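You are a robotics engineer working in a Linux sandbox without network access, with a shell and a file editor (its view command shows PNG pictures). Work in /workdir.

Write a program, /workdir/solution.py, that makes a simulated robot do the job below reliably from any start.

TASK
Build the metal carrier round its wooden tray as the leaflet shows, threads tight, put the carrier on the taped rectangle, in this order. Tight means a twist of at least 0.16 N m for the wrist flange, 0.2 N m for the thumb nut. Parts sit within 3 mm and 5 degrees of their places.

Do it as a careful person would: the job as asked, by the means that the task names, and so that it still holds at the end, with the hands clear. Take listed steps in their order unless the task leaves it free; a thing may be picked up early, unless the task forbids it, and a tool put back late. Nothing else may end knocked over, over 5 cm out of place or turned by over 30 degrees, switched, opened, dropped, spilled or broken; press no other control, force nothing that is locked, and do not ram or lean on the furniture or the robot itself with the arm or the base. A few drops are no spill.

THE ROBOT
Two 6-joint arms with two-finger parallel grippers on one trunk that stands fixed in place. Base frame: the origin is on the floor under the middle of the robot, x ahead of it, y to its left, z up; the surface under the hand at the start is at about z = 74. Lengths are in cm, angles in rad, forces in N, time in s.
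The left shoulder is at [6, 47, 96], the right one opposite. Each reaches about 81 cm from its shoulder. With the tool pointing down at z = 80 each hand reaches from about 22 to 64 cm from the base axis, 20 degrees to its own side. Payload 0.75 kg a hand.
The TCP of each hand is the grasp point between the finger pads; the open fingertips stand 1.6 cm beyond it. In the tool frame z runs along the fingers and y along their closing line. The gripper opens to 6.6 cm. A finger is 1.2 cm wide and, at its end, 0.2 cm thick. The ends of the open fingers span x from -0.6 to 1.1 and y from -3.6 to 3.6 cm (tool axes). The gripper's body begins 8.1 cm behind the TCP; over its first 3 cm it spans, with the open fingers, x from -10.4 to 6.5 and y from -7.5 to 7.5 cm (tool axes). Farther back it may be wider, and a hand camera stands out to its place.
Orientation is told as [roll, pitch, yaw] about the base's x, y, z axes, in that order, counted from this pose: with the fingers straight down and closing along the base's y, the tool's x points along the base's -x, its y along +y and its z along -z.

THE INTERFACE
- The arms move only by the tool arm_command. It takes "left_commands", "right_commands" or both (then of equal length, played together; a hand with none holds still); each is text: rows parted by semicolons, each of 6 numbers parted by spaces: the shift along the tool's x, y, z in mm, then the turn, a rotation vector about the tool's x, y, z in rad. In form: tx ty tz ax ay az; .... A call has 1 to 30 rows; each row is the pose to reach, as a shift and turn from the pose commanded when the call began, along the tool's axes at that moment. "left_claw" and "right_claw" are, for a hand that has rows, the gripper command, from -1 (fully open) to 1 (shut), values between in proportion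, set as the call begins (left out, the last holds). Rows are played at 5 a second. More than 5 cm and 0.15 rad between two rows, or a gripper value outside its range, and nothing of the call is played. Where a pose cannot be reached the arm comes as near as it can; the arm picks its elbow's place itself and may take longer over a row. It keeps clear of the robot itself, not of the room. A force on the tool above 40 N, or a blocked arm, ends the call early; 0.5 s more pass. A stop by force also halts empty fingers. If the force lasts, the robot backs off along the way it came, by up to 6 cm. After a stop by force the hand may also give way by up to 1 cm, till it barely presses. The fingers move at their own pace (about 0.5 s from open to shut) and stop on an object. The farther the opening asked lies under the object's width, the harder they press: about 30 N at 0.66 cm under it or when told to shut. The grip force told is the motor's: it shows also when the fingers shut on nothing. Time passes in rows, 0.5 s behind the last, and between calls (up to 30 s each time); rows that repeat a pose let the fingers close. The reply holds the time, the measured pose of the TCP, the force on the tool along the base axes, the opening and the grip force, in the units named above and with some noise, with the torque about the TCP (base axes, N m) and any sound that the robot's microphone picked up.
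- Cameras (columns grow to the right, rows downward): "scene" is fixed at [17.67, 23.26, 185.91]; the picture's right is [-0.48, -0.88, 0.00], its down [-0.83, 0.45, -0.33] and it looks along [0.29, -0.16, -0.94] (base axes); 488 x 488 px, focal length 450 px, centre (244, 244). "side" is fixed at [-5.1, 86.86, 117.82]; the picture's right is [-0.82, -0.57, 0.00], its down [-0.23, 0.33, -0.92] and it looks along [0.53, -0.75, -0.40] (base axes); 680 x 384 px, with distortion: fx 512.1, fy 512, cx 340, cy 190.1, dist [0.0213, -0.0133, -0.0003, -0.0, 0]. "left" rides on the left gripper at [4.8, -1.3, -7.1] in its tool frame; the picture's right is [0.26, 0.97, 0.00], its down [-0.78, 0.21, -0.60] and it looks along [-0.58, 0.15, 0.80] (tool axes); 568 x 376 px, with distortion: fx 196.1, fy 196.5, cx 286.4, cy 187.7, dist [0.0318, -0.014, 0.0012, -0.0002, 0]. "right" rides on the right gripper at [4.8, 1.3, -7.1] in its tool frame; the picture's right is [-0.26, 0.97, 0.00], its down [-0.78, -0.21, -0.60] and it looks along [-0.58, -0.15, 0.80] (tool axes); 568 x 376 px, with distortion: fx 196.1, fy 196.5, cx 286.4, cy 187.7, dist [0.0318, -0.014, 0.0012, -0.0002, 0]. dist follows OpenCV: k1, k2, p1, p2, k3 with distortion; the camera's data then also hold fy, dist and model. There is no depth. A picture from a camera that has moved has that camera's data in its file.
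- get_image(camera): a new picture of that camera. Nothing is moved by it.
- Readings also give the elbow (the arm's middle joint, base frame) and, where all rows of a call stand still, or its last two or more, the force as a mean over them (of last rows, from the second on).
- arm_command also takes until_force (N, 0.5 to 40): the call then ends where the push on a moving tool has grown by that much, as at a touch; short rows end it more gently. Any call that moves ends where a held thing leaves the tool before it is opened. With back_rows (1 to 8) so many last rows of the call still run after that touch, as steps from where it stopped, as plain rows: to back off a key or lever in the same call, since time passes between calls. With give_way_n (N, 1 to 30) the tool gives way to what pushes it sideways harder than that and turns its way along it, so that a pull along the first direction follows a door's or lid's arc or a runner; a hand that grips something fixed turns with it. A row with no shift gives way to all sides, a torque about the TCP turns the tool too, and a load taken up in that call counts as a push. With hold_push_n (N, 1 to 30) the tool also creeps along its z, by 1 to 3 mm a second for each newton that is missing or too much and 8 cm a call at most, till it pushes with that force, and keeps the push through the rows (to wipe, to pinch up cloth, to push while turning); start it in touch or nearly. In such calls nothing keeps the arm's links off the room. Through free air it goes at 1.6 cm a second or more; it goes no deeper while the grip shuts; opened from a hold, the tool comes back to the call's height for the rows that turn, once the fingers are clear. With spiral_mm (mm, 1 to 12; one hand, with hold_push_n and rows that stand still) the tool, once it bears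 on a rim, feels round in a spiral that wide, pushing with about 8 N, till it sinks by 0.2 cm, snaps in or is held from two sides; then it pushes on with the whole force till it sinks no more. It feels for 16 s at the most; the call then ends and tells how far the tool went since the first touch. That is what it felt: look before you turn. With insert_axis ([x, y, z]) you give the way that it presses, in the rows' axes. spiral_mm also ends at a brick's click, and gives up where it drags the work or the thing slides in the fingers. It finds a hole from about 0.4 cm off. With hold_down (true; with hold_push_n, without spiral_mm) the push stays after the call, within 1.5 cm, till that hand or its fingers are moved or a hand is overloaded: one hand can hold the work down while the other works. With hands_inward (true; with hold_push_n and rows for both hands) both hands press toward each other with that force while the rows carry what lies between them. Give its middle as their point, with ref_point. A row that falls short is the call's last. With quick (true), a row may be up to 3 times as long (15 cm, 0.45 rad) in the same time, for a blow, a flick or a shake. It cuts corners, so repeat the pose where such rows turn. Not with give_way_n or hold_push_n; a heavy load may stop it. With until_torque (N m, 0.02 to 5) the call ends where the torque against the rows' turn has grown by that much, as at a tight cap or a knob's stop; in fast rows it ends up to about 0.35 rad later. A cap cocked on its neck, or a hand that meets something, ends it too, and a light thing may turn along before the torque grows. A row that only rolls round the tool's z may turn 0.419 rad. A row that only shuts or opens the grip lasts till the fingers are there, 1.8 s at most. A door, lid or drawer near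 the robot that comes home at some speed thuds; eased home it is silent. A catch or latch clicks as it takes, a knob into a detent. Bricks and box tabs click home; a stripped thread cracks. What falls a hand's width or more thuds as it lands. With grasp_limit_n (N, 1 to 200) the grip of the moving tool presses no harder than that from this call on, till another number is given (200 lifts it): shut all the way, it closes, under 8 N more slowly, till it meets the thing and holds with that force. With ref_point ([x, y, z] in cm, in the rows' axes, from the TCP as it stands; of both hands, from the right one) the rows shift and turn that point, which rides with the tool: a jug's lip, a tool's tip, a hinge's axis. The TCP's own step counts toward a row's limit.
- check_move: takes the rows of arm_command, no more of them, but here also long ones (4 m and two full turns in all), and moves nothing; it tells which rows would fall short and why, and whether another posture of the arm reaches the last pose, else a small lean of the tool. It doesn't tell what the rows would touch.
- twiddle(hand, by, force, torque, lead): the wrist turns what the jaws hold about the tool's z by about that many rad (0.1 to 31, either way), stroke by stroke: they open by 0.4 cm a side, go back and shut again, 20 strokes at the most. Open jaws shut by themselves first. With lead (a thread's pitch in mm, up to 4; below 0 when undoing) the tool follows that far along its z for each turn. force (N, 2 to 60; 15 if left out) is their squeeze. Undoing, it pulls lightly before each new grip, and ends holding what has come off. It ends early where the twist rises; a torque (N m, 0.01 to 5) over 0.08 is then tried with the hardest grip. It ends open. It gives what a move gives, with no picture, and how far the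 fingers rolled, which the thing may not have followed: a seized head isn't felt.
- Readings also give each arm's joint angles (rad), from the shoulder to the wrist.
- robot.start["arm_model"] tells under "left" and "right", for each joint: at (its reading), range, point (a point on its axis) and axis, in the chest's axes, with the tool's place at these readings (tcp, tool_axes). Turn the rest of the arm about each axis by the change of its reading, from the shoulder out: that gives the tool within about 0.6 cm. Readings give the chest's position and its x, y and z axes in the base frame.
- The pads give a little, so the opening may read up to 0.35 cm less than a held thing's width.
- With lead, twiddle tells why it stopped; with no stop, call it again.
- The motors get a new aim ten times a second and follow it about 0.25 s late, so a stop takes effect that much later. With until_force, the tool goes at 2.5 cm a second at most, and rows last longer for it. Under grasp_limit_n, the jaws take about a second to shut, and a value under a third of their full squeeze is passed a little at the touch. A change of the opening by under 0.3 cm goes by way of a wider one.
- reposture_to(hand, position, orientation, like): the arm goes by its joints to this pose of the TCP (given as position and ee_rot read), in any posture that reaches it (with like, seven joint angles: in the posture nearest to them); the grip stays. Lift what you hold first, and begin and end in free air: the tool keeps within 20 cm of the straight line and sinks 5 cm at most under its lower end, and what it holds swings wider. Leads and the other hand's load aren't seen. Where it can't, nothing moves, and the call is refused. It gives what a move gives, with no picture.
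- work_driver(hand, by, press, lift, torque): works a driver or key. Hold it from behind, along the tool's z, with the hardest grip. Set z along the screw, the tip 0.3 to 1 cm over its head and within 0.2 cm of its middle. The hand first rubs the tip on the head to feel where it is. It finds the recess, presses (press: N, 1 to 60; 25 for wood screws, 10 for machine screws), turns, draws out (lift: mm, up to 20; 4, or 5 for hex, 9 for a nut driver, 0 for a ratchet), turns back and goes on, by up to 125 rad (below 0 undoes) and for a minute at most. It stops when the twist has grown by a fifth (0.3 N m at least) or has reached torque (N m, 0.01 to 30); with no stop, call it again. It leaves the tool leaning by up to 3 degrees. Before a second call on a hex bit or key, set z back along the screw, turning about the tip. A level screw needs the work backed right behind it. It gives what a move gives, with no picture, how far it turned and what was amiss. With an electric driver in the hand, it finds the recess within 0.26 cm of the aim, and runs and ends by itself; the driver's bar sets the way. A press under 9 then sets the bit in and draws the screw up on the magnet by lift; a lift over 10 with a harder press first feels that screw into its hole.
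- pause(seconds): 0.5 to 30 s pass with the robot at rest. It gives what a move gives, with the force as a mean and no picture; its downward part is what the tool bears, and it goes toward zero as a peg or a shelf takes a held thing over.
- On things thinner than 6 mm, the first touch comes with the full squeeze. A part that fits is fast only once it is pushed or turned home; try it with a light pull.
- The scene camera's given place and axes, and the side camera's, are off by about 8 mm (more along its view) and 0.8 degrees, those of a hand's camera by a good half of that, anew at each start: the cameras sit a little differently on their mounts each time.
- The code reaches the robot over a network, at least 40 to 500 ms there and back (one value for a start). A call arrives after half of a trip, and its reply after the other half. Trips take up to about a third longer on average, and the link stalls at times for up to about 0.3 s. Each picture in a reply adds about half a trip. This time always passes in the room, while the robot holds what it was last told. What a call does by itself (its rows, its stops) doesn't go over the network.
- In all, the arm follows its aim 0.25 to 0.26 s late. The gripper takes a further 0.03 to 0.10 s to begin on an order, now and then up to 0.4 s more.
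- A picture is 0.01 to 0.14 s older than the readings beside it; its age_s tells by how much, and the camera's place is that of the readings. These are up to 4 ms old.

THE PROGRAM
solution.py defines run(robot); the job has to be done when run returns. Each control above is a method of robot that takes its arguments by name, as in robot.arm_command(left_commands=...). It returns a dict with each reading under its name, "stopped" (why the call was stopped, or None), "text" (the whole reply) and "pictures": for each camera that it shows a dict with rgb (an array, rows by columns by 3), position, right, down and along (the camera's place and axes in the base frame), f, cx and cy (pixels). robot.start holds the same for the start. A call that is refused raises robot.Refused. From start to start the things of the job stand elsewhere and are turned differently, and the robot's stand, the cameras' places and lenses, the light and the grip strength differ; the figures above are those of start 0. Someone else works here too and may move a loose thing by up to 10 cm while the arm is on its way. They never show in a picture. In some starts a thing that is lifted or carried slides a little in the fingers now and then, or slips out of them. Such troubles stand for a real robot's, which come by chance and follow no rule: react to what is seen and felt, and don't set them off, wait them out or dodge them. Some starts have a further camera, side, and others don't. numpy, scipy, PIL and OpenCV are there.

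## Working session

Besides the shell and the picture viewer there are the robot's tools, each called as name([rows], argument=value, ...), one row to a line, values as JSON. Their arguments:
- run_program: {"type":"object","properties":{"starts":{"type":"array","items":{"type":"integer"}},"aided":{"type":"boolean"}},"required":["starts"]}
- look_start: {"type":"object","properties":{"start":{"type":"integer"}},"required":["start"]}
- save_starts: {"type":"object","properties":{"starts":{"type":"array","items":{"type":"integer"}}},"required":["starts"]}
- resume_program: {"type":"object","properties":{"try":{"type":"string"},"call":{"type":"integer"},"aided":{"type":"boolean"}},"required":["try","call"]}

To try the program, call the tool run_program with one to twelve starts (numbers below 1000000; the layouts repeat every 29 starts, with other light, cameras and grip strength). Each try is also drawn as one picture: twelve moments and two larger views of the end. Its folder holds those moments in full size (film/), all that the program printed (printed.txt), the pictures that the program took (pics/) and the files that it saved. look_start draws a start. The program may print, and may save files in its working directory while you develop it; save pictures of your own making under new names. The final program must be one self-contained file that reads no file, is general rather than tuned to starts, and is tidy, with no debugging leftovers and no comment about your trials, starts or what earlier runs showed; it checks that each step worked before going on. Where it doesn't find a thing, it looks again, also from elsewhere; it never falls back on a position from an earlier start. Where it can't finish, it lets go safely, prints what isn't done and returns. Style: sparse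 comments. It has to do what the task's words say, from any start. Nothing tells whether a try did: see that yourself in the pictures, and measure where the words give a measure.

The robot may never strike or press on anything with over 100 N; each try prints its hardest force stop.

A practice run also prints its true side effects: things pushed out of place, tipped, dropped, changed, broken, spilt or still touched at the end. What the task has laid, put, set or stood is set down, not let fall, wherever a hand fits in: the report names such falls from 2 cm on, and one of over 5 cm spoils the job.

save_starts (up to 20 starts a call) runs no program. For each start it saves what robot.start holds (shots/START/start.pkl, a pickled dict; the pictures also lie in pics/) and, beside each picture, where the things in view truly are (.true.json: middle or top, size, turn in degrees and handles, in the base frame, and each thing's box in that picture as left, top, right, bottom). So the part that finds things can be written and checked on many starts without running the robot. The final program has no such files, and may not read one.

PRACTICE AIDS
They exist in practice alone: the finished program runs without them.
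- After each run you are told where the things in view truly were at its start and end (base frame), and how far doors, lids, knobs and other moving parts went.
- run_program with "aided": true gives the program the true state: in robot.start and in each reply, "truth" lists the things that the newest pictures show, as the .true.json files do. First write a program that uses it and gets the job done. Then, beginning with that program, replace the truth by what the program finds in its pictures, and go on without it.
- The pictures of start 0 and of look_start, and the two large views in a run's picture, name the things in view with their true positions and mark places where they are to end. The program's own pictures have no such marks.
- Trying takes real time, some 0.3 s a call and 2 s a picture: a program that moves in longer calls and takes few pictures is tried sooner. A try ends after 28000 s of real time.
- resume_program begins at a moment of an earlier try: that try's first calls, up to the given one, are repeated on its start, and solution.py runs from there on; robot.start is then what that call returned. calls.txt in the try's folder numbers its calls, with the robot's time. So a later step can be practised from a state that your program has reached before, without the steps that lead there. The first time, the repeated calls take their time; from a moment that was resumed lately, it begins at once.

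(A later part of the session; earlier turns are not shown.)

```bash
cd /workdir && ls && wc -l src/*
```

```text
an1.py
an2.py
an3.py
an4.py
ba.py
build.py
cal1.py
cal2.py
cl.py
d1.py
dev.py
dry.py
dry_all.txt
dv
ed.py
fake.py
fcal.py
lay.py
lg.sh
mont.py
o6.txt
old
p1.py
p2.py
p3.py
p4.py
p_.py
pics
pm.py
runs
shots
sl.py
slips.py
sn.py
solution.py
src
src_015
start0
t1.py
t10.py
t2.py
t3.py
t4.py
t5.py
t6.py
t7.py
t8.py
t9.py
tc.py
tr.py
v
vw.py
x.py
   178 src/a_geom.py
   129 src/b_shape.py
   246 src/c_parts.py
   215 src/d_vision.py
   153 src/e_world.py
   240 src/f_arm.py
    91 src/g_plan.py
   454 src/h_bench.py
   283 src/i_hands.py
   184 src/j_carrier.py
   542 src/k_job.py
    13 src/l_run.py
  2728 total
```

```bash
cd /workdir && cat src/h_bench.py
```

```text
# ---------------------------------------------------------------- finding things

ENDS, ACROSS, ROUND = (0, PI), (-PI / 2, PI / 2), np.arange(24) * PI / 12
IN_GROOVE = spread(0.12, 0.1, 0.03, 0.001, 0.008, 0.018)
SLIDING, ASTRAY = spread(0.5, 0, 0.5, 0, 0.1, 0), spread(0.2, 0.2, 0.3, 0.03, 0.03, 0.03)
FALLEN = {"cartridge": spread(0.9, 0.2, 0.45, 0.001, 0.06, 0.05), "plate": spread(0.08, 1.2, 0.3, 0.02, 0.03, 0.02)}


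class Bench:
    """The things on the table, and what the cameras tell of them."""

    def __init__(self, robot):
        self.robot, self.sightings, self.mistakes = robot, [], []
        self.left, self.right = self.arms = [Arm(robot, name) for name in SHOULDER]
        self.scene = Eye("scene", View(robot.start["pictures"]["scene"]).told)
        self.things, self.stand, self.table = [], stand_shape(), np.zeros((0, 2))
        self.parked, self.carrying = set(), None

        def make(name, shape, period, count=1, weight=0.3, side=0.0):
            made = [Thing(name, shape, period, weight, side) for _ in range(count)]
            self.things += made
            return made if count > 1 else made[0]

        self.leaflet = make("leaflet", leaflet_shape(), 2 * PI)
        self.tape = make("rectangle", tape_shape(), PI)
        self.carrier = make("carrier", carrier_shape(), 2 * PI)
        self.tray = make("tray", tray_shape(), PI, weight=0.8)
        self.pad = make("pad", pad_shape(), PI)
        self.rack = make("rack", rack_shape(), PI)
        self.head = make("head", head_shape(), PI, weight=4.0)
        self.flange = make("flange", flange_shape(), 0, side=1.2)
        self.nuts = make("nut", nut_shape(), 0, 2, side=PI / 2)
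        self.couplers = make("coupler", coupler_shape(), 0, 2, side=PI / 2)
        self.cartridges = make("cartridge", cartridge_shape(), 2 * PI, 5, 0.6)
        self.plates = make("plate", plate_shape(), PI, 2, 1.6)
        for i, cartridge in enumerate(self.cartridges):
            cartridge.ride(self.pad, Pose((0, PITCH * (i - 2), 1.37)), IN_GROOVE)
        for side, plate in zip(SIDES, self.plates):
            plate.ride(self.rack, Pose((2.5 * side, 0, 1)), spread(0.05, 0.25, 0.03, 0.003, 0.02, 0.01))
        self.nooks = [(t.name, t.base, t.rel) for t in self.cartridges + self.plates]

    def placed(self, *but):
        return [t for t in self.things if t.known and not any(t.on(b) for b in but)]

    def loose(self):
        return [t for t in (self.head, self.flange, *self.nuts, *self.couplers) if t.mark]

    @contextlib.contextmanager
    def supposing(self, *built):
        """Takes (thing, seat) pairs as built in; this and all that is done to the things is undone afterwards."""
        saved = [(t, dict(vars(t))) for t in self.things]
        for thing, seat in built:
            thing.ride(seat.base, seat.rel, seat.play)
        try:
            yield
        finally:
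            for thing, state in saved:
                vars(thing).update(state)

    def picture(self, eye):
        view = View(self.robot.get_image(camera=eye.name)["pictures"][eye.name])
        view.eye, view.q = eye, eye.angles_of(view)
        return view

    def screens(self, view, cam, pose, radius, *but):
        """What may hide a thing of that size and pose, in the camera's frame."""
        out, back, to = [], cam.inv, pose.p - cam.p
        for arm in self.arms:
            if arm is view.eye or arm not in self.parked:
                out.append(((finger_shape if arm is view.eye else hand_shape)(round(arm.width, 1)), back @ arm.pose, 0.12))
        for t in self.placed():
            d = t.pose.p - cam.p
            gap = norm(d - np.clip(d @ to / (to @ to), 0, 1) * to)
            if t not in but and len(t.shape.solids) and gap < radius + t.radius:
                out.append((t.shape, back @ t.pose, 0.06))
        return out

    def fit(self, view, thing, pose, cov, whole=False):
        """Fits a thing near a pose with that covariance; whole takes in what rides on it."""
        cam, J = view.eye.camera(view.q)
        riders = [t for t in self.things if t.base is thing]
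        shape = thing.shape
        if whole and riders:
            shape = Shape().add(shape, Pose())
            shape.spots = thing.shape.spots
            for t in riders:
                shape.add(t.shape, t.rel)
        J = lever(pose.p - cam.p) @ J
        if thing.base is view.eye:
            J[:, :6] = 0
        doubt = 2 * J @ view.eye.cov @ J.T + spread(0.03, 0.03, 0.05, 0.002, 0.002, 0.002)
        others = self.screens(view, cam, pose, thing.radius, thing, *riders)
        others += [(t.shape, cam.inv @ pose @ t.rel, 0.06) for t in riders if not whole]
        fit = Fit(view, shape, cam.inv @ pose, turned(cov + doubt, cam.R.T), others)
        fit.pose, fit.doubt = cam @ fit.rel, doubt
        return fit

    def record(self, view, mark, fit):
        self.sightings.append(Sighting(view, mark, fit))
        recent = [s for s in self.sightings[:-90] if s.mark is None or any(t.mark is s.mark for t in self.things)]
        self.sightings = recent + self.sightings[-90:]
        adjust([*self.arms, self.scene], self.sightings)

    def candidates(self, view, thing, near):
        """Fits at the places whose colours suit the thing best. A cartridge may lie on top of other things."""
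        cam, lying = view.eye.camera(view.q)[0], thing in self.cartridges
        step = 0.5 if thing.side else 0.7 if lying else 1.3
        at = grid(np.arange(16, 100, step), np.arange(-85, 80, step), [TABLE + 0.5 + 0.6 * lying])
        at = at[view.inside(view.project(cam.inv(at)), -20 * (not thing.side)) & (cam.inv(at)[:, 2] > 5)]
        if view.eye is not self.scene:
            at = at[norm(at - cam.p, axis=1) < 52 + thing.radius]
        if thing.last is not None:
            at = at[self.inland(at) > -1.5]
        if near is not None:
            at = at[norm((at - near)[:, :2], axis=1) < 4]
        taken = boxes_of((t.shape, t.pose) for t in self.placed(thing))
        for _ in range(3 * lying * bool(len(at))):
            at[box_gaps(taken, at[:, None], 0) < 0.7, 2] += 1
        at = at[box_gaps(taken, at[:, None], 0) > 0.4] if len(at) else at
        if not len(at):
            return []
        maps = view.soften("colours", max(1, round(0.5 * step * view.f[0] / np.median(norm(at - cam.p, axis=1)))))
        at[:, 2] = at[:, 2] + 0.1 if lying else TABLE
        yaws = np.arange(0, max(thing.period, 0.1) - 0.01, PI / (6 if thing.side else 18))
        scores = np.array([tint(view, thing.shape.spots, cam.inv @ Pose(at, Rz(yaw)), maps) for yaw in yaws]).ravel()
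        tried = np.c_[np.tile(at, (len(yaws), 1)), np.repeat(yaws, len(at))]
        best = np.argsort(-scores)[:3000]
        count = 10 if lying else 5 if near is None else 2
        best = best[peaks(tried[best] * (1, 1, 0, 8 * (not thing.side)), scores[best], 3.0, count)]
        cov = spread(0.8 * step, 0.8 * step, 0.01, 0.001, 0.001, (0.2 if thing.side else 0.08) if thing.period else 0.001)
        cov += lying * spread(0.4, 0.4, 0.5, 0.05, 0.05, 0)
        fits = [self.fit(view, thing, Pose(tried[i, :3], Rz(yaw)), cov, True) for i in best if scores[i] > 0.55
                for yaw in (yaws if thing.side else tried[i, 3:])]
        return [fit for fit in fits if not lying or box_gaps(taken, fit.pose(thing.shape.balls()[:, :3]), 0) > 0]

    def nestled(self, view, thing):
        """Fits in the empty places that are made for such a thing, each with its base."""
        out, like = [], [t.pose.p for t in self.placed() if t.name == thing.name]
        for name, base, rel in self.nooks:
            if name == thing.name and base.known and all(norm(p - base.pose(rel.p)) > 1.5 for p in like):
                cov = turned(FALLEN.get(name, 4 * ASTRAY), base.pose.R)
                out += [(self.fit(view, thing, base.pose @ rel @ Pose(R=Rz(yaw)), cov), base)
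                        for yaw in ENDS[:1 + (thing.period > PI)]]
        return out

    def hunt(self, view, thing, ease=0.0, near=None):
        """Looks for a thing all over a picture, or near a point."""
        thing.tip(0.0)
        nested = thing.origin and near is None and view.eye is not self.scene
        fits = [(fit, base, 0.0) for fit, base in self.nestled(view, thing)] if nested else []
        for tilt in (0.0, thing.side, PI) if thing.side and thing.last is not None else [0.0] * (thing not in self.plates):
            thing.tip(tilt)
            fits += [(fit, self.pad if thing in self.cartridges else None, tilt) for fit in self.candidates(view, thing, near)]
        share, both_ways = (0.78, 1.55) if thing in self.cartridges else (0.65, 1.45)
        if thing.side:
            share, both_ways = (0.65, 1.75) if view.eye is self.scene else (0.75, 1.5)
        fits = [(f, base, tilt) for f, base, tilt in fits if f.part > 0.35 and f.share > share - ease
                and (base or f.share + f.tint > both_ways - ease)
                and (near is not None or all(norm(f.pose.p - p) > 2.5 for t, p in self.mistakes if t is thing))]
        if fits:
            away = [0 if thing.last is None else norm((f.pose.p - thing.last)[:2]) for f, *_ in fits]
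            fit, base, tilt = fits[np.argmax([f.score - 0.004 * far for (f, *_), far in zip(fits, away)])]
            thing.tip(tilt)
            if base:
                thing.ride(base, base.pose.inv @ fit.pose, ASTRAY)
            else:
                thing.stand(fit.pose)
                self.record(view, thing.mark, fit)
        return bool(fits)

    def spot(self, view, thing, wide=(1, 5), least=0.15, whole=False):
        """Fits a thing that should be about where it was, and moves it there; None where it does not show."""
        if thing.base is None:
            known = thing.mark.cov
            loose = spread(0.25, 0.25, 0.004, 0.0004, 0.0004, (0.06 if thing.side else 0.02) if thing.period else 0.0002)
        else:
            known, loose = np.zeros((6, 6)), turned(thing.play, thing.base.pose.R)
        held, fit = thing.base in self.arms, None
        for k in wide:
            guess, cov, again = thing.pose, known + k * k * loose, k > wide[0]
            if again and held:
                swing = lever(thing.rel.p - thing.base.grip.pad)
                guess, cov = guess.shifted(-0.6 * EZ), 2 * loose + turned(swing @ SLIDING @ swing.T, thing.base.pose.R)
            elif again and not thing.side:
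                cov = cov + spread(0, 0, 0.2, 0.008, 0.008, 0)
            new = self.fit(view, thing, guess, cov, whole)
            if new.part < max(least, 0.12 * again):
                break
            if new.share > (fit.share + 0.05 if fit else 0.55) and new.share + 0.4 * new.tint > 0.85 and new.off < 5:
                fit = new
                if again and held:
                    thing.home = thing.base.pose.inv @ fit.pose
                if not held and (fit.share > 0.7 or not whole):
                    break
        if fit is None:
            return None
        if thing.base is None:
            d = fit.pose.minus(thing.pose) * (1, 1, 0, 0, 0, thing.period > 0)
            if d @ np.linalg.solve(known + fit.doubt + spread(0.07, 0.07, 1, 1, 1, 0.006), d) > 25:
                thing.stand(fit.pose)
            self.record(view, thing.mark, fit)
            reconcile([thing], [view], [(view, thing, fit)])
        else:
            thing.put(fit.pose)
        return fit

    def measure(self, views, thing, near=None):
        """Measures a thing anew, along with what it rides on and with another stack near it."""
        stack = list(dict.fromkeys((near.stack if near else []) + thing.stack))
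        fits = [(view, t, self.spot(view, t, (1.5, 4) if t.base else (1, 5), 0.015)) for view in views for t in stack]
        fits = [triple for triple in fits if triple[2]]
        reconcile(stack, views, fits)
        for some in ([thing], (near or thing).stack):
            if all(t not in some for _, t, _ in fits):
                raise Unseen(some[-1])

    def spot_fingers(self, view):
        arm = view.eye
        cam, J = arm.camera(view.q)
        J = both(cam.R.T) @ lever(arm.pose.p - cam.p) @ J[:, 6:]
        cov = J @ arm.cov[6:, 6:] @ J.T + spread(0.03, 0.03, 0.03, 0.001, 0.001, 0.001)
        fit = Fit(view, finger_shape(round(arm.width, 2)), cam.inv @ arm.pose, cov)
        if fit.share > 0.45:
            self.record(view, None, fit)

    def other(self, arm):
        return next(a for a in self.arms if a is not arm)

    def room(self, arm, *but, width=None):
        """A function of joint angles: the gap between the arm and everything but these things.

        With a width it is for an empty hand opened so far, and the other arm is taken to be out of the way.
        """
        boxes = boxes_of([(self.stand, Pose())] + [(t.shape, t.pose) for t in self.placed(arm, *but)])
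        balls = []
        if width is None:
            width = arm.width
            balls = [np.c_[(arm.pose.inv @ t.pose)(t.shape.balls()[:, :3]), t.shape.balls()[:, 3]]
                     for t in self.placed() if t.on(arm)]
            centres, radii = arm_balls(self.other(arm).name, self.other(arm).angles, OPEN)
            big = radii > 1.2
            cubes = np.tile(I3, (big.sum(), 1, 1)), centres[big], radii[big, None] + 2 * np.ones(3)
            boxes = [np.concatenate(pair) for pair in zip(boxes, cubes)]

        def gaps(q):
            out = [np.zeros(0)]
            for i in range(0, len(q), 24):
                centres, radii = arm_balls(arm.name, q[i:i + 24], width, balls)
                out.append(np.minimum(box_gaps(boxes, centres, radii), (centres[..., 2] - radii).min(-1) - TABLE))
            return np.concatenate(out)
        return gaps

    def margin(self, arm):
        J = arm.camera(arm.q)[1][:3]
        return 1.5 + min(3.5, 2 * np.sqrt(np.trace(J @ arm.cov @ J.T)))

    def draw_in(self, arm, most):
        """Brings a heavy load nearer to the shoulder, which is too weak to raise it from afar."""
        if arm.load > HEAVY and arm.burden(arm.angles)[1] > most:
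            far, bearing = grid(np.arange(1, 10), np.linspace(-1.2, 1.2, 9)).T
            poses = arm.pose.shifted(far[:, None] * (Rz(bearing) @ unit((SHOULDER[arm.name] - arm.pose.p) * (1, 1, 0))))
            q, room = joints(arm.name, poses), self.room(arm)
            free = np.minimum.accumulate(room(q).reshape(9, -1)).ravel() > min(1.2, room(arm.angles[None])[0] - 0.1)
            if free.any():
                arm.line(poses[free][np.argmin((np.maximum(arm.burden(q)[:, 1], most) + 0.003 * far)[free])], 0.8)

    def go(self, arm, goal, step=3.2):
        """Takes the tool to a pose by a free way."""
        self.parked.discard(arm)
        for i in range(3):
            self.draw_in(arm, STRENGTH - 0.05 * i)
            legs = route(arm.name, arm.angles, joints(arm.name, goal), self.room(arm), self.margin(arm))
            if legs is None:
                raise Trouble(f"the {arm.name} arm has no free way")
            if arm.follow(legs, step):
                return
            self.check_hold(arm)
            step = 0.5 * step
        raise Trouble(f"the {arm.name} arm is held up")

    def travel(self, arm, goal):
        if self.other(arm) not in self.parked and not self.holding(self.other(arm)):
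            self.park(self.other(arm))
        self.go(arm, goal, 2.4 if self.holding(arm) else 3.2)

    def holding(self, arm):
        return next((t for t in self.things if t.base is arm), None)

    def check_hold(self, arm):
        thing = self.holding(arm)
        if thing and (arm.width < 0.6 * arm.grip.width or arm.squeeze < 3):
            thing.lose()
            arm.bear(0)
            raise Trouble(f"the {thing.name} has slipped out")

    def best(self, arm, poses, cost, gap):
        """Index of the cheapest of the tool poses that the arm can take with that gap to everything, or None."""
        cost = cost + arm.strain(poses)
        order = np.argsort(cost)[:np.isfinite(cost).sum()]
        room = self.room(arm)
        for i in range(0, len(order), 24):
            some = order[i:i + 24]
            free = some[room(joints(arm.name, poses[some])) > gap]
            if len(free):
                return free[0]
        return None

    def way(self, arm, poses):
        return norm((joints(arm.name, poses) - arm.angles) * (1.5, 1.5, 1, 0.6, 0.6, 0.5), axis=-1)

    def vantages(self, arm, point, near, far, count=1500, slant=0.3):
        """Tool poses from which the hand's camera has a point in plain view."""
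        lean = rng.normal(size=(count, 3)) * (slant, slant, 0) * rng.uniform(0, 1.3, (count, 1))
        R = exp(lean) @ Rz(rng.uniform(-PI, PI, count)) @ DOWN
        sight = unit(np.c_[rng.uniform(-0.25, 0.25, count), rng.uniform(-0.55, -0.2, count), np.ones(count)])
        held = arm.mount(sight * rng.uniform(near, far, (count, 1)))
        return Pose(point - (R @ held[..., None])[..., 0], R)

    def park(self, arm, turn=0):
        """Folds the arm to where it hides little of the table from the scene camera."""
        az, radius, z = grid(-SIGN[arm.name] * np.linspace(-0.7, 0.9, 9), (21, 26), (97, 104)).T
        poses = Pose(np.c_[6 + radius * np.cos(az), SHOULDER[arm.name][1] + radius * np.sin(az), z], Rz(az) @ DOWN)
        q = joints(arm.name, poses)
        centres = np.concatenate([arm_balls(arm.name, q, OPEN)[0][:, -15:], chain(arm.name, q)[2][:, 2:4]], 1)
        eye = self.scene.mount.p
        shade = eye + (centres - eye) * (eye[2] - TABLE) / np.maximum(eye[2] - centres[..., 2:], 1)
        cost = (ramp(shade[..., 0], 14, 26) * ramp(shade[..., 0], 95, 80) * ramp(np.abs(shade[..., 1]), 68, 52)).sum(1)
        cost = cost + 3 * ramp(np.abs(poses.p[:, 1]), 47, 33) + turn * rng.uniform(0, 30, len(q))
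        i = self.best(arm, poses, cost + 0.3 * self.way(arm, poses), 3.0)
        if i is not None and self.way(arm, poses[i]) > 0.1:
            self.go(arm, poses[i])
        self.parked.add(arm)

    def outline(self, view):
        """Adds what the picture shows of the table's top."""
        xy = grid(np.arange(16, 100, 0.5), np.arange(-90, 90, 0.5))
        uv = view.project(view.eye.camera(view.q)[0].inv(np.c_[xy, np.full(len(xy), TABLE)]))
        green = (view.pick(view.colours, GROUND, uv, 0) > 0.8).astype(np.uint8).reshape(-1, 360)
        green = cv2.morphologyEx(green, cv2.MORPH_OPEN, np.ones((7, 7), np.uint8))
        pts = np.r_[self.table, xy[green.ravel() > 0]]
        if len(pts) > 50:
            self.table = pts[ConvexHull(pts).vertices]

    def inland(self, xy):
        """How far points lie within the table's edge."""
        sides = ConvexHull(self.table).equations
        return -(xy[..., :2] @ sides[:, :2].T + sides[:, 2]).max(-1)

    def missing(self):
        return [t for t in self.things if t.base is None and t.mark is None]

    def survey(self):
        """Finds all that is missing in the scene picture, with the arms out of the way."""
        for turn in range(3):
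            if self.missing():
                for arm in self.arms:
                    self.park(arm, turn)
                view = self.picture(self.scene)
                for ease in (0.0, 0.1 * turn + 0.1):
                    for thing in self.missing():
                        self.hunt(view, thing, ease=ease)
                self.outline(view)

    def calibrate(self, arm, views=7):
        """Looks at the large things from many sides, to learn the errors of the arm's readings."""
        large = [t for t in (self.carrier, self.tray, self.head, self.rack) if t.mark]
        good = 0
        for i in range(2 * views):
            far = norm([(t.pose.p - SHOULDER[arm.name])[:2] for t in large], axis=1)
            target = large[np.argmin(far + rng.uniform(0, 25, len(large)) * (i > 0) - 20 * (np.arange(len(large)) == 0))]
            poses = self.vantages(arm, target.pose.p + EZ, 24, 38, 600)
            poses = poses[np.isfinite(arm.strain(poses))]
            news = [np.linalg.slogdet(np.eye(6) + np.diag([400] * 3 + [2e5] * 3) @ J @ arm.cov @ J.T)[1]
                    for J in (arm.camera(q)[1] for q in joints(arm.name, poses))]
            k = self.best(arm, poses, 1.5 * self.way(arm, poses) - 2 * np.array(news), self.margin(arm) + 1)
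            if k is None:
                continue
            self.travel(arm, poses[k])
            view = self.picture(arm)
            if good < 3:
                self.spot_fingers(view)
            if self.spot(view, target, least=0.3):
                good += 1
                for thing in (self.tape, self.flange, *large, *self.nuts):
                    if thing is not target and thing.mark and norm(thing.pose.p - arm.pose.p) < 32:
                        self.spot(view, thing, (1,), 0.4)
            if good == views:
                return
        raise Trouble(f"the {arm.name} camera does not make out the parts")

    def approach(self, point, near, far, arms, slant=0.3, rate=lambda sights: 4 * (1 - unit(sights)[:, 2])):
        """Brings the camera of one of the arms to where it sees a point well; rate judges the lines of sight."""
        for more, arm in itertools.product((0, 10), arms):
            poses = self.vantages(arm, point, near + more, far + more, int(16000 * slant ** 2), slant)
            poses = poses[np.isfinite(arm.strain(poses))]
            eyes = poses(arm.mount.p)
            cost = self.way(arm, poses) + rate(eyes - point)
            screens = [(t.shape, t.pose) for t in self.placed() if t.radius > 5 and 2 < norm((t.pose.p - point)[:2]) < 30]
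            for shape, pose in screens + [(hand_shape(OPEN), self.other(arm).pose)] * bool(self.holding(self.other(arm))):
                cost += 6 * shape.hides(pose.inv(point + 3 * EZ), pose.inv(eyes), 0.3)
            k = self.best(arm, poses, cost, self.margin(arm) + 0.5)
            if k is not None:
                self.travel(arm, poses[k])
                return arm
        return None

    def look(self, point, near=16, far=26):
        """A picture of a point from the hand that gets there more easily, or None."""
        arms = sorted(self.arms, key=lambda a: norm(point - SHOULDER[a.name]) + 10 * (a in self.parked))
        arm = self.approach(point, near, far, [a for a in arms if not self.holding(a)])
        return arm and self.picture(arm)

    def confirm(self, thing):
        """A close view that shows a thing where it is thought to be, or None. It also shows how a round part lies."""
        at, tilt = thing.pose.p, thing.tilt
        for _ in range(2):
            view = self.look(at + EZ, 14 + thing.radius, 22 + thing.radius)
            if view and (self.hunt(view, thing, near=at) if thing.side and thing.mark else
                         self.spot(view, thing, least=0.25, whole=True)):
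                return view
            thing.tip(tilt)
        return None

    def dismiss(self, thing):
        """What was taken for the thing is something else."""
        self.mistakes.append((thing, thing.pose.p))
        thing.base = thing.mark = None

    def search(self, thing):
        """Views that may show a thing: round its last places, from the scene camera, then all over the table."""
        for at in 2 * [at for at in (thing.last, thing.origin and thing.origin.p) if at is not None]:
            yield self.look(np.r_[at[:2] + rng.normal(size=2), TABLE], 24, 34)
        for turn in range(2):
            for arm in self.arms:
                self.park(arm, turn)
            yield self.picture(self.scene)
        for x, y in grid((46, 28, 64), (0, 26, 52, -26, -52)):
            yield self.look(vec(x, y, TABLE), 28, 38)

    def find(self, thing):
        for ease in (0.0, 0.15):
            for view in filter(None, self.search(thing)):
                if self.hunt(view, thing, ease):
                    again = self.confirm(thing)
                    if again and thing.base:
                        with contextlib.suppress(Unseen):
                            self.measure([view, again], thing)
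                        thing.home = thing.rel
                    if again:
                        return
                    self.dismiss(thing)
        raise Lost(f"the {thing.name} is nowhere to be seen")
```

```bash
cd /workdir && cat src/i_hands.py
```

```text
# ---------------------------------------------------------------- taking and putting

class Grips:
    """Ways to hold a thing: tool poses in its frame that bring a point of the pads to one of the given points.

    Shut with a skew on a flat thing, the pads bring it into line with them once it is free: that is held.
    """

    def __init__(self, points, yaws, leans, width, gape, above, pad, skews=(0,), askew=20.0, extra=0.0, press=0.0):
        k, yaw, lean, self.skew = grid(range(len(points)), yaws, np.radians(leans), np.radians(skews)).T
        points, canted = np.array(points, float)[k.astype(int)], Rz(yaw) @ Rx(self.skew)
        points[:, 2] += np.maximum((TIP[2] - pad[2]) * (np.cos(lean) - 1) + 0.46 * np.abs(np.sin(lean)), 0)
        self.pose, self.held = (Pose(points - R @ pad, R) for R in (canted @ Ry(lean) @ DOWN, Rz(yaw) @ Ry(lean) @ DOWN))
        self.up, self.cost = canted[:, :, 2], extra + 2 * lean ** 2 + askew * np.abs(self.skew)
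        self.width, self.gape, self.above, self.pad, self.press, self.tilt = width, gape, above, pad, press, 0.0

    def __getitem__(self, i):
        some = copy.copy(self)
        for name in ("pose", "held", "up", "cost", "skew"):
            setattr(some, name, getattr(self, name)[i])
        return some

    def over(self, pose, height):
        return pose @ self.pose.shifted(height * self.up)


LEANS, FAR = np.arange(-45, 46, 15), (15, 25, 35, 41, 45, 48, 53, -15, -30, -40, -48, -55)
HANDLES = Grips(grid((-HANDLE, HANDLE), (0, -2, 2), [HANDLE_Z]), ACROSS, LEANS[1:-1], 0.95, 3.0, 2.2, vec(0.3, 0, 0.3),
                np.outer(SIDES, (7, 18, 28, 37, 46, 55)).ravel(), 1.0)
HANDLES.cost += 0.5 * np.abs(HANDLES.pose(HANDLES.pad)[:, 1])
PLATES = Grips(grid([0], (-2.8, -1.9, 1.9, 2.8), [14.15]), ACROSS, LEANS, 0.38, 2.2, 2.1, vec(0.43, 0, 0.65),
               (0, -6, 6, -12, 12, -18, 18, -24, 24, -29, 29))
PLATES.cost += np.abs(PLATES.pose(PLATES.pad)[:, 1]) * np.where(PLATES.skew, 1.5, 0.3)
GRIPS = {
    "carrier": HANDLES[HANDLES.up[:, 0] * HANDLES.pose.p[:, 0] > 0],
    "tray": Grips([(0, s * 8.745, 1.63) for s in SIDES], ENDS, LEANS, 0.35, 1.25, 1.4, vec(0.43, 0, 1.1)),
    "cartridge": Grips([(x, 0, -0.08) for x in (-0.8, -2, -3.2, 0.2)], ENDS, LEANS, 1.85, 2.9, 1.6, vec(0.43, 0, 1.3),
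                       (0, -6, 6), 40.0, press=0.15),
    "plate": PLATES,
    "head": Grips([(0, 0, 2.0)], ENDS, LEANS, 3.55, 5.2, 3.2, vec(0.43, 0, 0.7)),
    "nut": Grips([(0, 0, 1.0)], ROUND, [0], 2.45, 3.8, 1.6, vec(0, 0, 0.85)),
    "flange": Grips([(0, 0, 3.1)], ROUND, [0], 4.1, 5.6, 2.1, vec(0, 0, 0.3)),
    "coupler": Grips([(0, 0, 1.8)], ROUND, [0], 1.45, 3.0, 2.5, vec(0.3, 0, 0.5)),
}
FETCHING = {
    "head": Grips([(0, 0, 4.0)], ROUND, FAR[:7], 0.55, 2.0, 1.5, vec(0.43, 0, 1.1), extra=8),
    "nut": Grips([(0, 0, 1.0)], ROUND, FAR, 2.45, 3.8, 1.6, vec(0.43, 0, 1.1)),
    "flange": Grips([(0, 0, 3.1)], ROUND, FAR, 4.1, 5.6, 1.9, vec(0.43, 0, 0.8)),
    "coupler": Grips([(0, 0, z) for z in (2.0, 2.6)], ROUND, FAR, 1.4, 3.0, 1.9, vec(0.43, 0, 0.9)),
}
IN_HAND = spread(0.12, 0.05, 0.12, 0.01, 0.025, 0.01)


def tipping(thing, after):
    """Grips that take a fallen round part and turn it about their closing line to the tilt given."""
    plain, rest, then = GRIPS[thing.name], tipped(thing.upright, thing.tilt)[0], tipped(thing.upright, after)[0]
    ends, turns = grid(ENDS, (0, -0.5, 0.5) if thing.period else ROUND).T
    leans = np.r_[0, np.outer(SIDES, (15, 28, 36, 41, 45, 49, 54)).ravel()]
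    grips, aligned = (Grips([rest(plain.pose[0](plain.pad))], yaws, leans, plain.width, plain.gape + 0.3, thing.radius,
                            vec(0.43, 0, 1.1)) for yaws in (ends + turns, ends))
    grips.held, grips.tilt = then @ rest.inv @ aligned.held, after
    grips.cost += 8 * bool(thing.period) * np.abs(turns).repeat(len(leans))
    return grips[grips.held.R[:, 2, 2] < -0.55]


def kinds(thing):
    """The sets of grips for a thing, the most useful first."""
    if thing.tilt:
        return [tipping(thing, after) for after in (max(thing.tilt - PI / 2, 0.0), thing.tilt)]
    return [kind[thing.name] for kind in (GRIPS, FETCHING) if thing.name in kind]


def variants(thing):
    """The turns about the upright that leave a thing as it is."""
    return Pose(R=Rz(np.arange(0, 2 * PI - 0.01, thing.period or PI / 12)))


class Hands(Bench):
    """Picks things up, sets them down, and passes them over the table from arm to arm."""

    def effort(self, arm, thing, poses, height):
        return np.maximum(arm.strain(poses, thing.weight), arm.strain(poses.shifted(height * EZ)))

    def passable(self, arm, room, poses, way, gap=-0.03):
        """Which tool poses the hand can come to from that far off."""
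        free, way = np.ones(len(poses.p), bool), way + 0 * poses.p
        for share in (0, 0.4, 1):
            free[free] = room(joints(arm.name, poses[free].shifted(share * way[free]))) > gap
        return free

    def usable(self, arm, thing, grips, pose):
        """Those of the grips by which an arm can take a thing at that pose, the cheapest first."""
        grips, height = grips[:], grips.above + 1
        grips.cost = grips.cost + self.effort(arm, thing, pose @ grips.pose, height)
        grips = grips[np.argsort(grips.cost)[:min(160, np.isfinite(grips.cost).sum())]]
        room = self.room(arm, *[thing] * (thing is not self.carrier), width=grips.gape)
        return grips[self.passable(arm, room, pose @ grips.pose, height * grips.up @ pose.R.T)]

    def landing(self, arm, thing, grips, targets, height, gape, gap=-0.03):
        """Cost, grip and target of the cheapest way to put a thing, held by one of the grips, at one of the targets."""
        k, g = grid(range(len(targets.p)), range(len(grips.cost))).T.astype(int)
        poses = targets[k] @ grips.held[g]
        cost = grips.cost[g] + self.effort(arm, thing, poses, height)
        order = np.argsort(cost)[:np.isfinite(cost).sum()]
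        room = self.room(arm, thing, width=gape - 0.35)
        for some in np.split(order, range(24, len(order), 24)):
            for i in some[self.passable(arm, room, poses[some], height * EZ, gap)]:
                return cost[i], grips[g[i]], k[i]
        return np.inf, None, None

    def come_to(self, arm, thing, grip):
        """Brings the open fingers round a thing."""
        if abs(arm.width - grip.gape) > 0.2:
            arm.jaws(grip.gape)
        self.travel(arm, grip.over(thing.pose, grip.above + 1))
        for _ in range(3):
            self.measure([self.picture(arm)], thing)
            goal, over = (grip.over(thing.pose, height) for height in (0, grip.above))
            if not np.isfinite(arm.strain(goal)) or self.room(arm, thing, width=grip.gape)(joints(arm.name, goal)[None]) < -0.3:
                raise Trouble(f"the {thing.name} has to be taken another way")
            near = norm((arm.pose.p - over.p)[:2]) < 0.5 + norm(grip.up[:2])
            arm.line(over, 0.8)
            if near:
                break
        arm.settle(over, within=0.15, height=0.4, tries=3)
        done = arm.line(goal, 0.6, free=False)
        if done and arm.pose.p[2] > goal.p[2] + 0.3:
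            done = arm.line(goal.shifted(max(goal.p[2] - arm.pose.p[2], -0.7) * EZ), 0.3, free=False)
        if not done or arm.pose.p[2] > goal.p[2] + 0.45:
            raise Trouble(f"the fingers do not get round the {thing.name}")
        arm.settle(goal, within=0.11, height=0.12 + grip.press, tries=4)
        if grip.press:
            arm.line(arm.pose.shifted(-grip.press * (1 + (thing.play is ASTRAY)) * EZ), 0.3, free=False)
            arm.rest()

    def grasp(self, arm, thing, grip):
        self.come_to(arm, thing, grip)
        gently = bool(grip.skew) and thing in self.plates
        shut = arm.jaws(0, 8 if gently else 5, grasp_limit_n=13 if gently else 200)
        if shut and arm.width > grip.width + 0.2:
            shut = arm.rest(4)
        if not shut or arm.squeeze < 5 or not -0.35 < arm.width - grip.width < 0.3 + 2 * abs(grip.skew) * gently:
            if thing.play is ASTRAY and arm.width < 0.15:
                self.dismiss(thing)
            self.let_go(arm, grip.gape, grip.above + 1)
            raise Trouble(f"the fingers miss the {thing.name}")
        arm.grip = grip

    def take(self, arm, thing, grip, lift=3.8):
        self.grasp(arm, thing, grip)
        thing.origin = thing.pose
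        rel = grip.held.inv if grip.skew else arm.pose.inv @ thing.pose @ grip.pose @ grip.held.inv
        rel = rel.shifted(-rel(grip.held(grip.pad))[1] * EY)
        swing = lever(rel.p - grip.pad)
        thing.ride(arm, rel, swing @ IN_HAND @ swing.T * (1 if thing.period or thing.tilt else 0.3))
        thing.tip(grip.tilt)
        arm.bear(thing.weight)
        arm.rise(lift, 0.5)
        if grip.skew:
            arm.jaws(0, 4, grasp_limit_n=200)
        self.check_hold(arm)
        self.measure([self.picture(arm)], thing)

    def let_go(self, arm, opening, height):
        arm.bear(0)
        arm.rest()
        arm.jaws(opening, 4, grasp_limit_n=200)
        arm.rise(height, 0.6)

    def set_down(self, arm, target):
        thing = self.holding(arm)
        self.travel(arm, (target @ thing.rel.inv).shifted(2.8 * EZ))
        self.check_hold(arm)
        self.measure([self.picture(arm)], thing)
        goal = target @ thing.rel.inv
        arm.line(goal.shifted(0.8 * EZ), 0.8)
        arm.line(goal.shifted(-0.25 * EZ), 0.35, free=False)
        thing.stand(thing.pose)
        self.let_go(arm, arm.grip.gape, arm.grip.above + 1)
        self.measure([self.picture(arm)], thing)

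    def free_spots(self, thing, keep_out=()):
        """Poses at which a thing would stand clear of the table's edge, of the other things and of these shapes."""
        lo, hi = self.table.min(0), self.table.max(0)
        at = grid(np.arange(lo[0], hi[0], 2.0), np.arange(lo[1], hi[1], 2.0), np.arange(0, thing.period or 0.1, PI / 12))
        at = at[np.min([norm(at[:, :2] - s[:2], axis=1) for s in SHOULDER.values()], 0) < 66]
        half, spots = thing.shape.boxes[0, 1, :2], flat(*at.T)
        r = min(*half, 2.5)
        feet = grid(*(np.linspace(-s, s, 1 + int(s)) for s in half - r), [1])
        spots = spots[self.inland(spots(feet)).min(1) > r + 1.5]
        boxes = boxes_of([(t.shape, t.pose) for t in self.placed(thing, *self.arms)] + list(keep_out))
        return spots[np.concatenate([box_gaps(boxes, spots[i:i + 300](feet), r) for i in range(0, len(spots.p), 300)]) > 2.3]

    def relay_plan(self, thing, taker, suits, keep_out=(), sets=None):
        """Arm, grip and target that bring a thing to a place that suits, or else nearer to the taker; and if it suits."""
        choices = []
        for arm, kind in itertools.product(self.arms, sets or kinds(thing)):
            grips = self.usable(arm, thing, kind, thing.pose)
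            if not thing.period:
                grips = grips[np.sort(np.unique(grips.held.R[:, 2].round(2), axis=0, return_index=True)[1])]
            choices += [(arm, grip) for grip in grips[:6]]
        with self.supposing():
            thing.tip(kind.tilt)
            return self.best_relay(thing, taker, suits, keep_out, choices)

    def best_relay(self, thing, taker, suits, keep_out, choices):
        spots, turns, grips = self.free_spots(thing, keep_out), variants(thing)[::1 if thing.period else 2], kinds(thing)[0]
        worth = np.min([g.cost + taker.strain(spots @ g.pose, thing.weight) for g in grips[::6 if thing.side else 1]], 0)
        worth = np.minimum(worth + 0.02 * norm(spots.p - thing.pose.p, axis=1), norm(spots.p - SHOULDER[taker.name], axis=1) / 3)
        plans = []
        for arm, grip in choices:
            near = np.flatnonzero(norm((spots.p - SHOULDER[arm.name])[:, :2], axis=1) < 73)
            near = near[np.argsort(worth[near])[:8000 if thing.tilt else 700]]
            cost = arm.strain(spots[near][:, None] @ turns @ grip.held, thing.weight).min(1)
            cost = worth[near] + 0.4 * (grip.cost + cost)
            plans += [(c, i, arm, grip) for c, i in zip(cost, near) if c < np.inf]
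        tried, chosen = [], None
        for _, i, arm, grip in sorted(plans, key=lambda plan: plan[0]):
            key = np.r_[spots.p[i, :2], 8 * spots[i].yaw, 9 * (arm is taker), 9 * grip.held.R[2]]
            if tried and norm(key - tried, axis=1).min() < 3.5:
                continue
            tried.append(key)
            k = self.landing(arm, thing, grip[None], spots[i] @ turns, 2.5, grip.gape)[2]
            if k is not None and suits(spots[i]):
                return (arm, grip, spots[i] @ turns[k]), True
            if k is not None and not chosen and norm(spots.p[i] - thing.pose.p) > 6:
                chosen = arm, grip, spots[i] @ turns[k]
            if len(tried) > (80 if chosen else 400):
                break
        return chosen, False

    def graspable(self, thing):
        return any(self.usable(arm, thing, kind, thing.pose).cost.size for arm in self.arms for kind in kinds(thing))

    def carry(self, thing, arm, grip, target):
        self.carrying = arm
        self.take(arm, thing, grip)
        self.set_down(arm, target)
        self.carrying = None

    def make_way(self, thing, taker, keep_out):
        """Moves another loose thing that keeps both hands from this one."""
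        def frees(pose):
            with self.supposing():
                other.stand(pose)
                return self.graspable(thing)

        for other in self.loose():
            if other is not thing and frees(flat(999, 0)):
                plan, good = self.relay_plan(other, taker, frees, keep_out)
                if good:
                    return self.carry(other, *plan)

    def relay(self, thing, taker, suits=lambda pose: True, keep_out=(), anyhow=True):
        """Tells whether the thing was moved."""
        if anyhow and not self.graspable(thing):
            self.make_way(thing, taker, keep_out)
        plan, good = self.relay_plan(thing, taker, suits, keep_out)
        if good or plan and anyhow:
            self.carry(thing, *plan)
            return True
        return False

    def set_upright(self, thing, taker):
        """Stands a fallen round part up again, by a right angle at a time, and from another place if need be."""
        def suits(pose):
            return self.usable(taker, thing, kinds(thing)[0], pose).cost.min(initial=9) < 6

        for _ in range(6):
            if not thing.tilt:
                return
            if not self.graspable(thing):
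                self.make_way(thing, taker, ())
            plans = [self.relay_plan(thing, taker, suits, sets=[kind]) for kind in kinds(thing)]
            plan = max(plans, key=lambda pair: (pair[1], bool(pair[0])))[0]
            if not plan:
                break
            self.carry(thing, *plan)
            if not self.confirm(thing):
                raise Unseen(thing)
        raise Trouble(f"the {thing.name} has fallen over")
```

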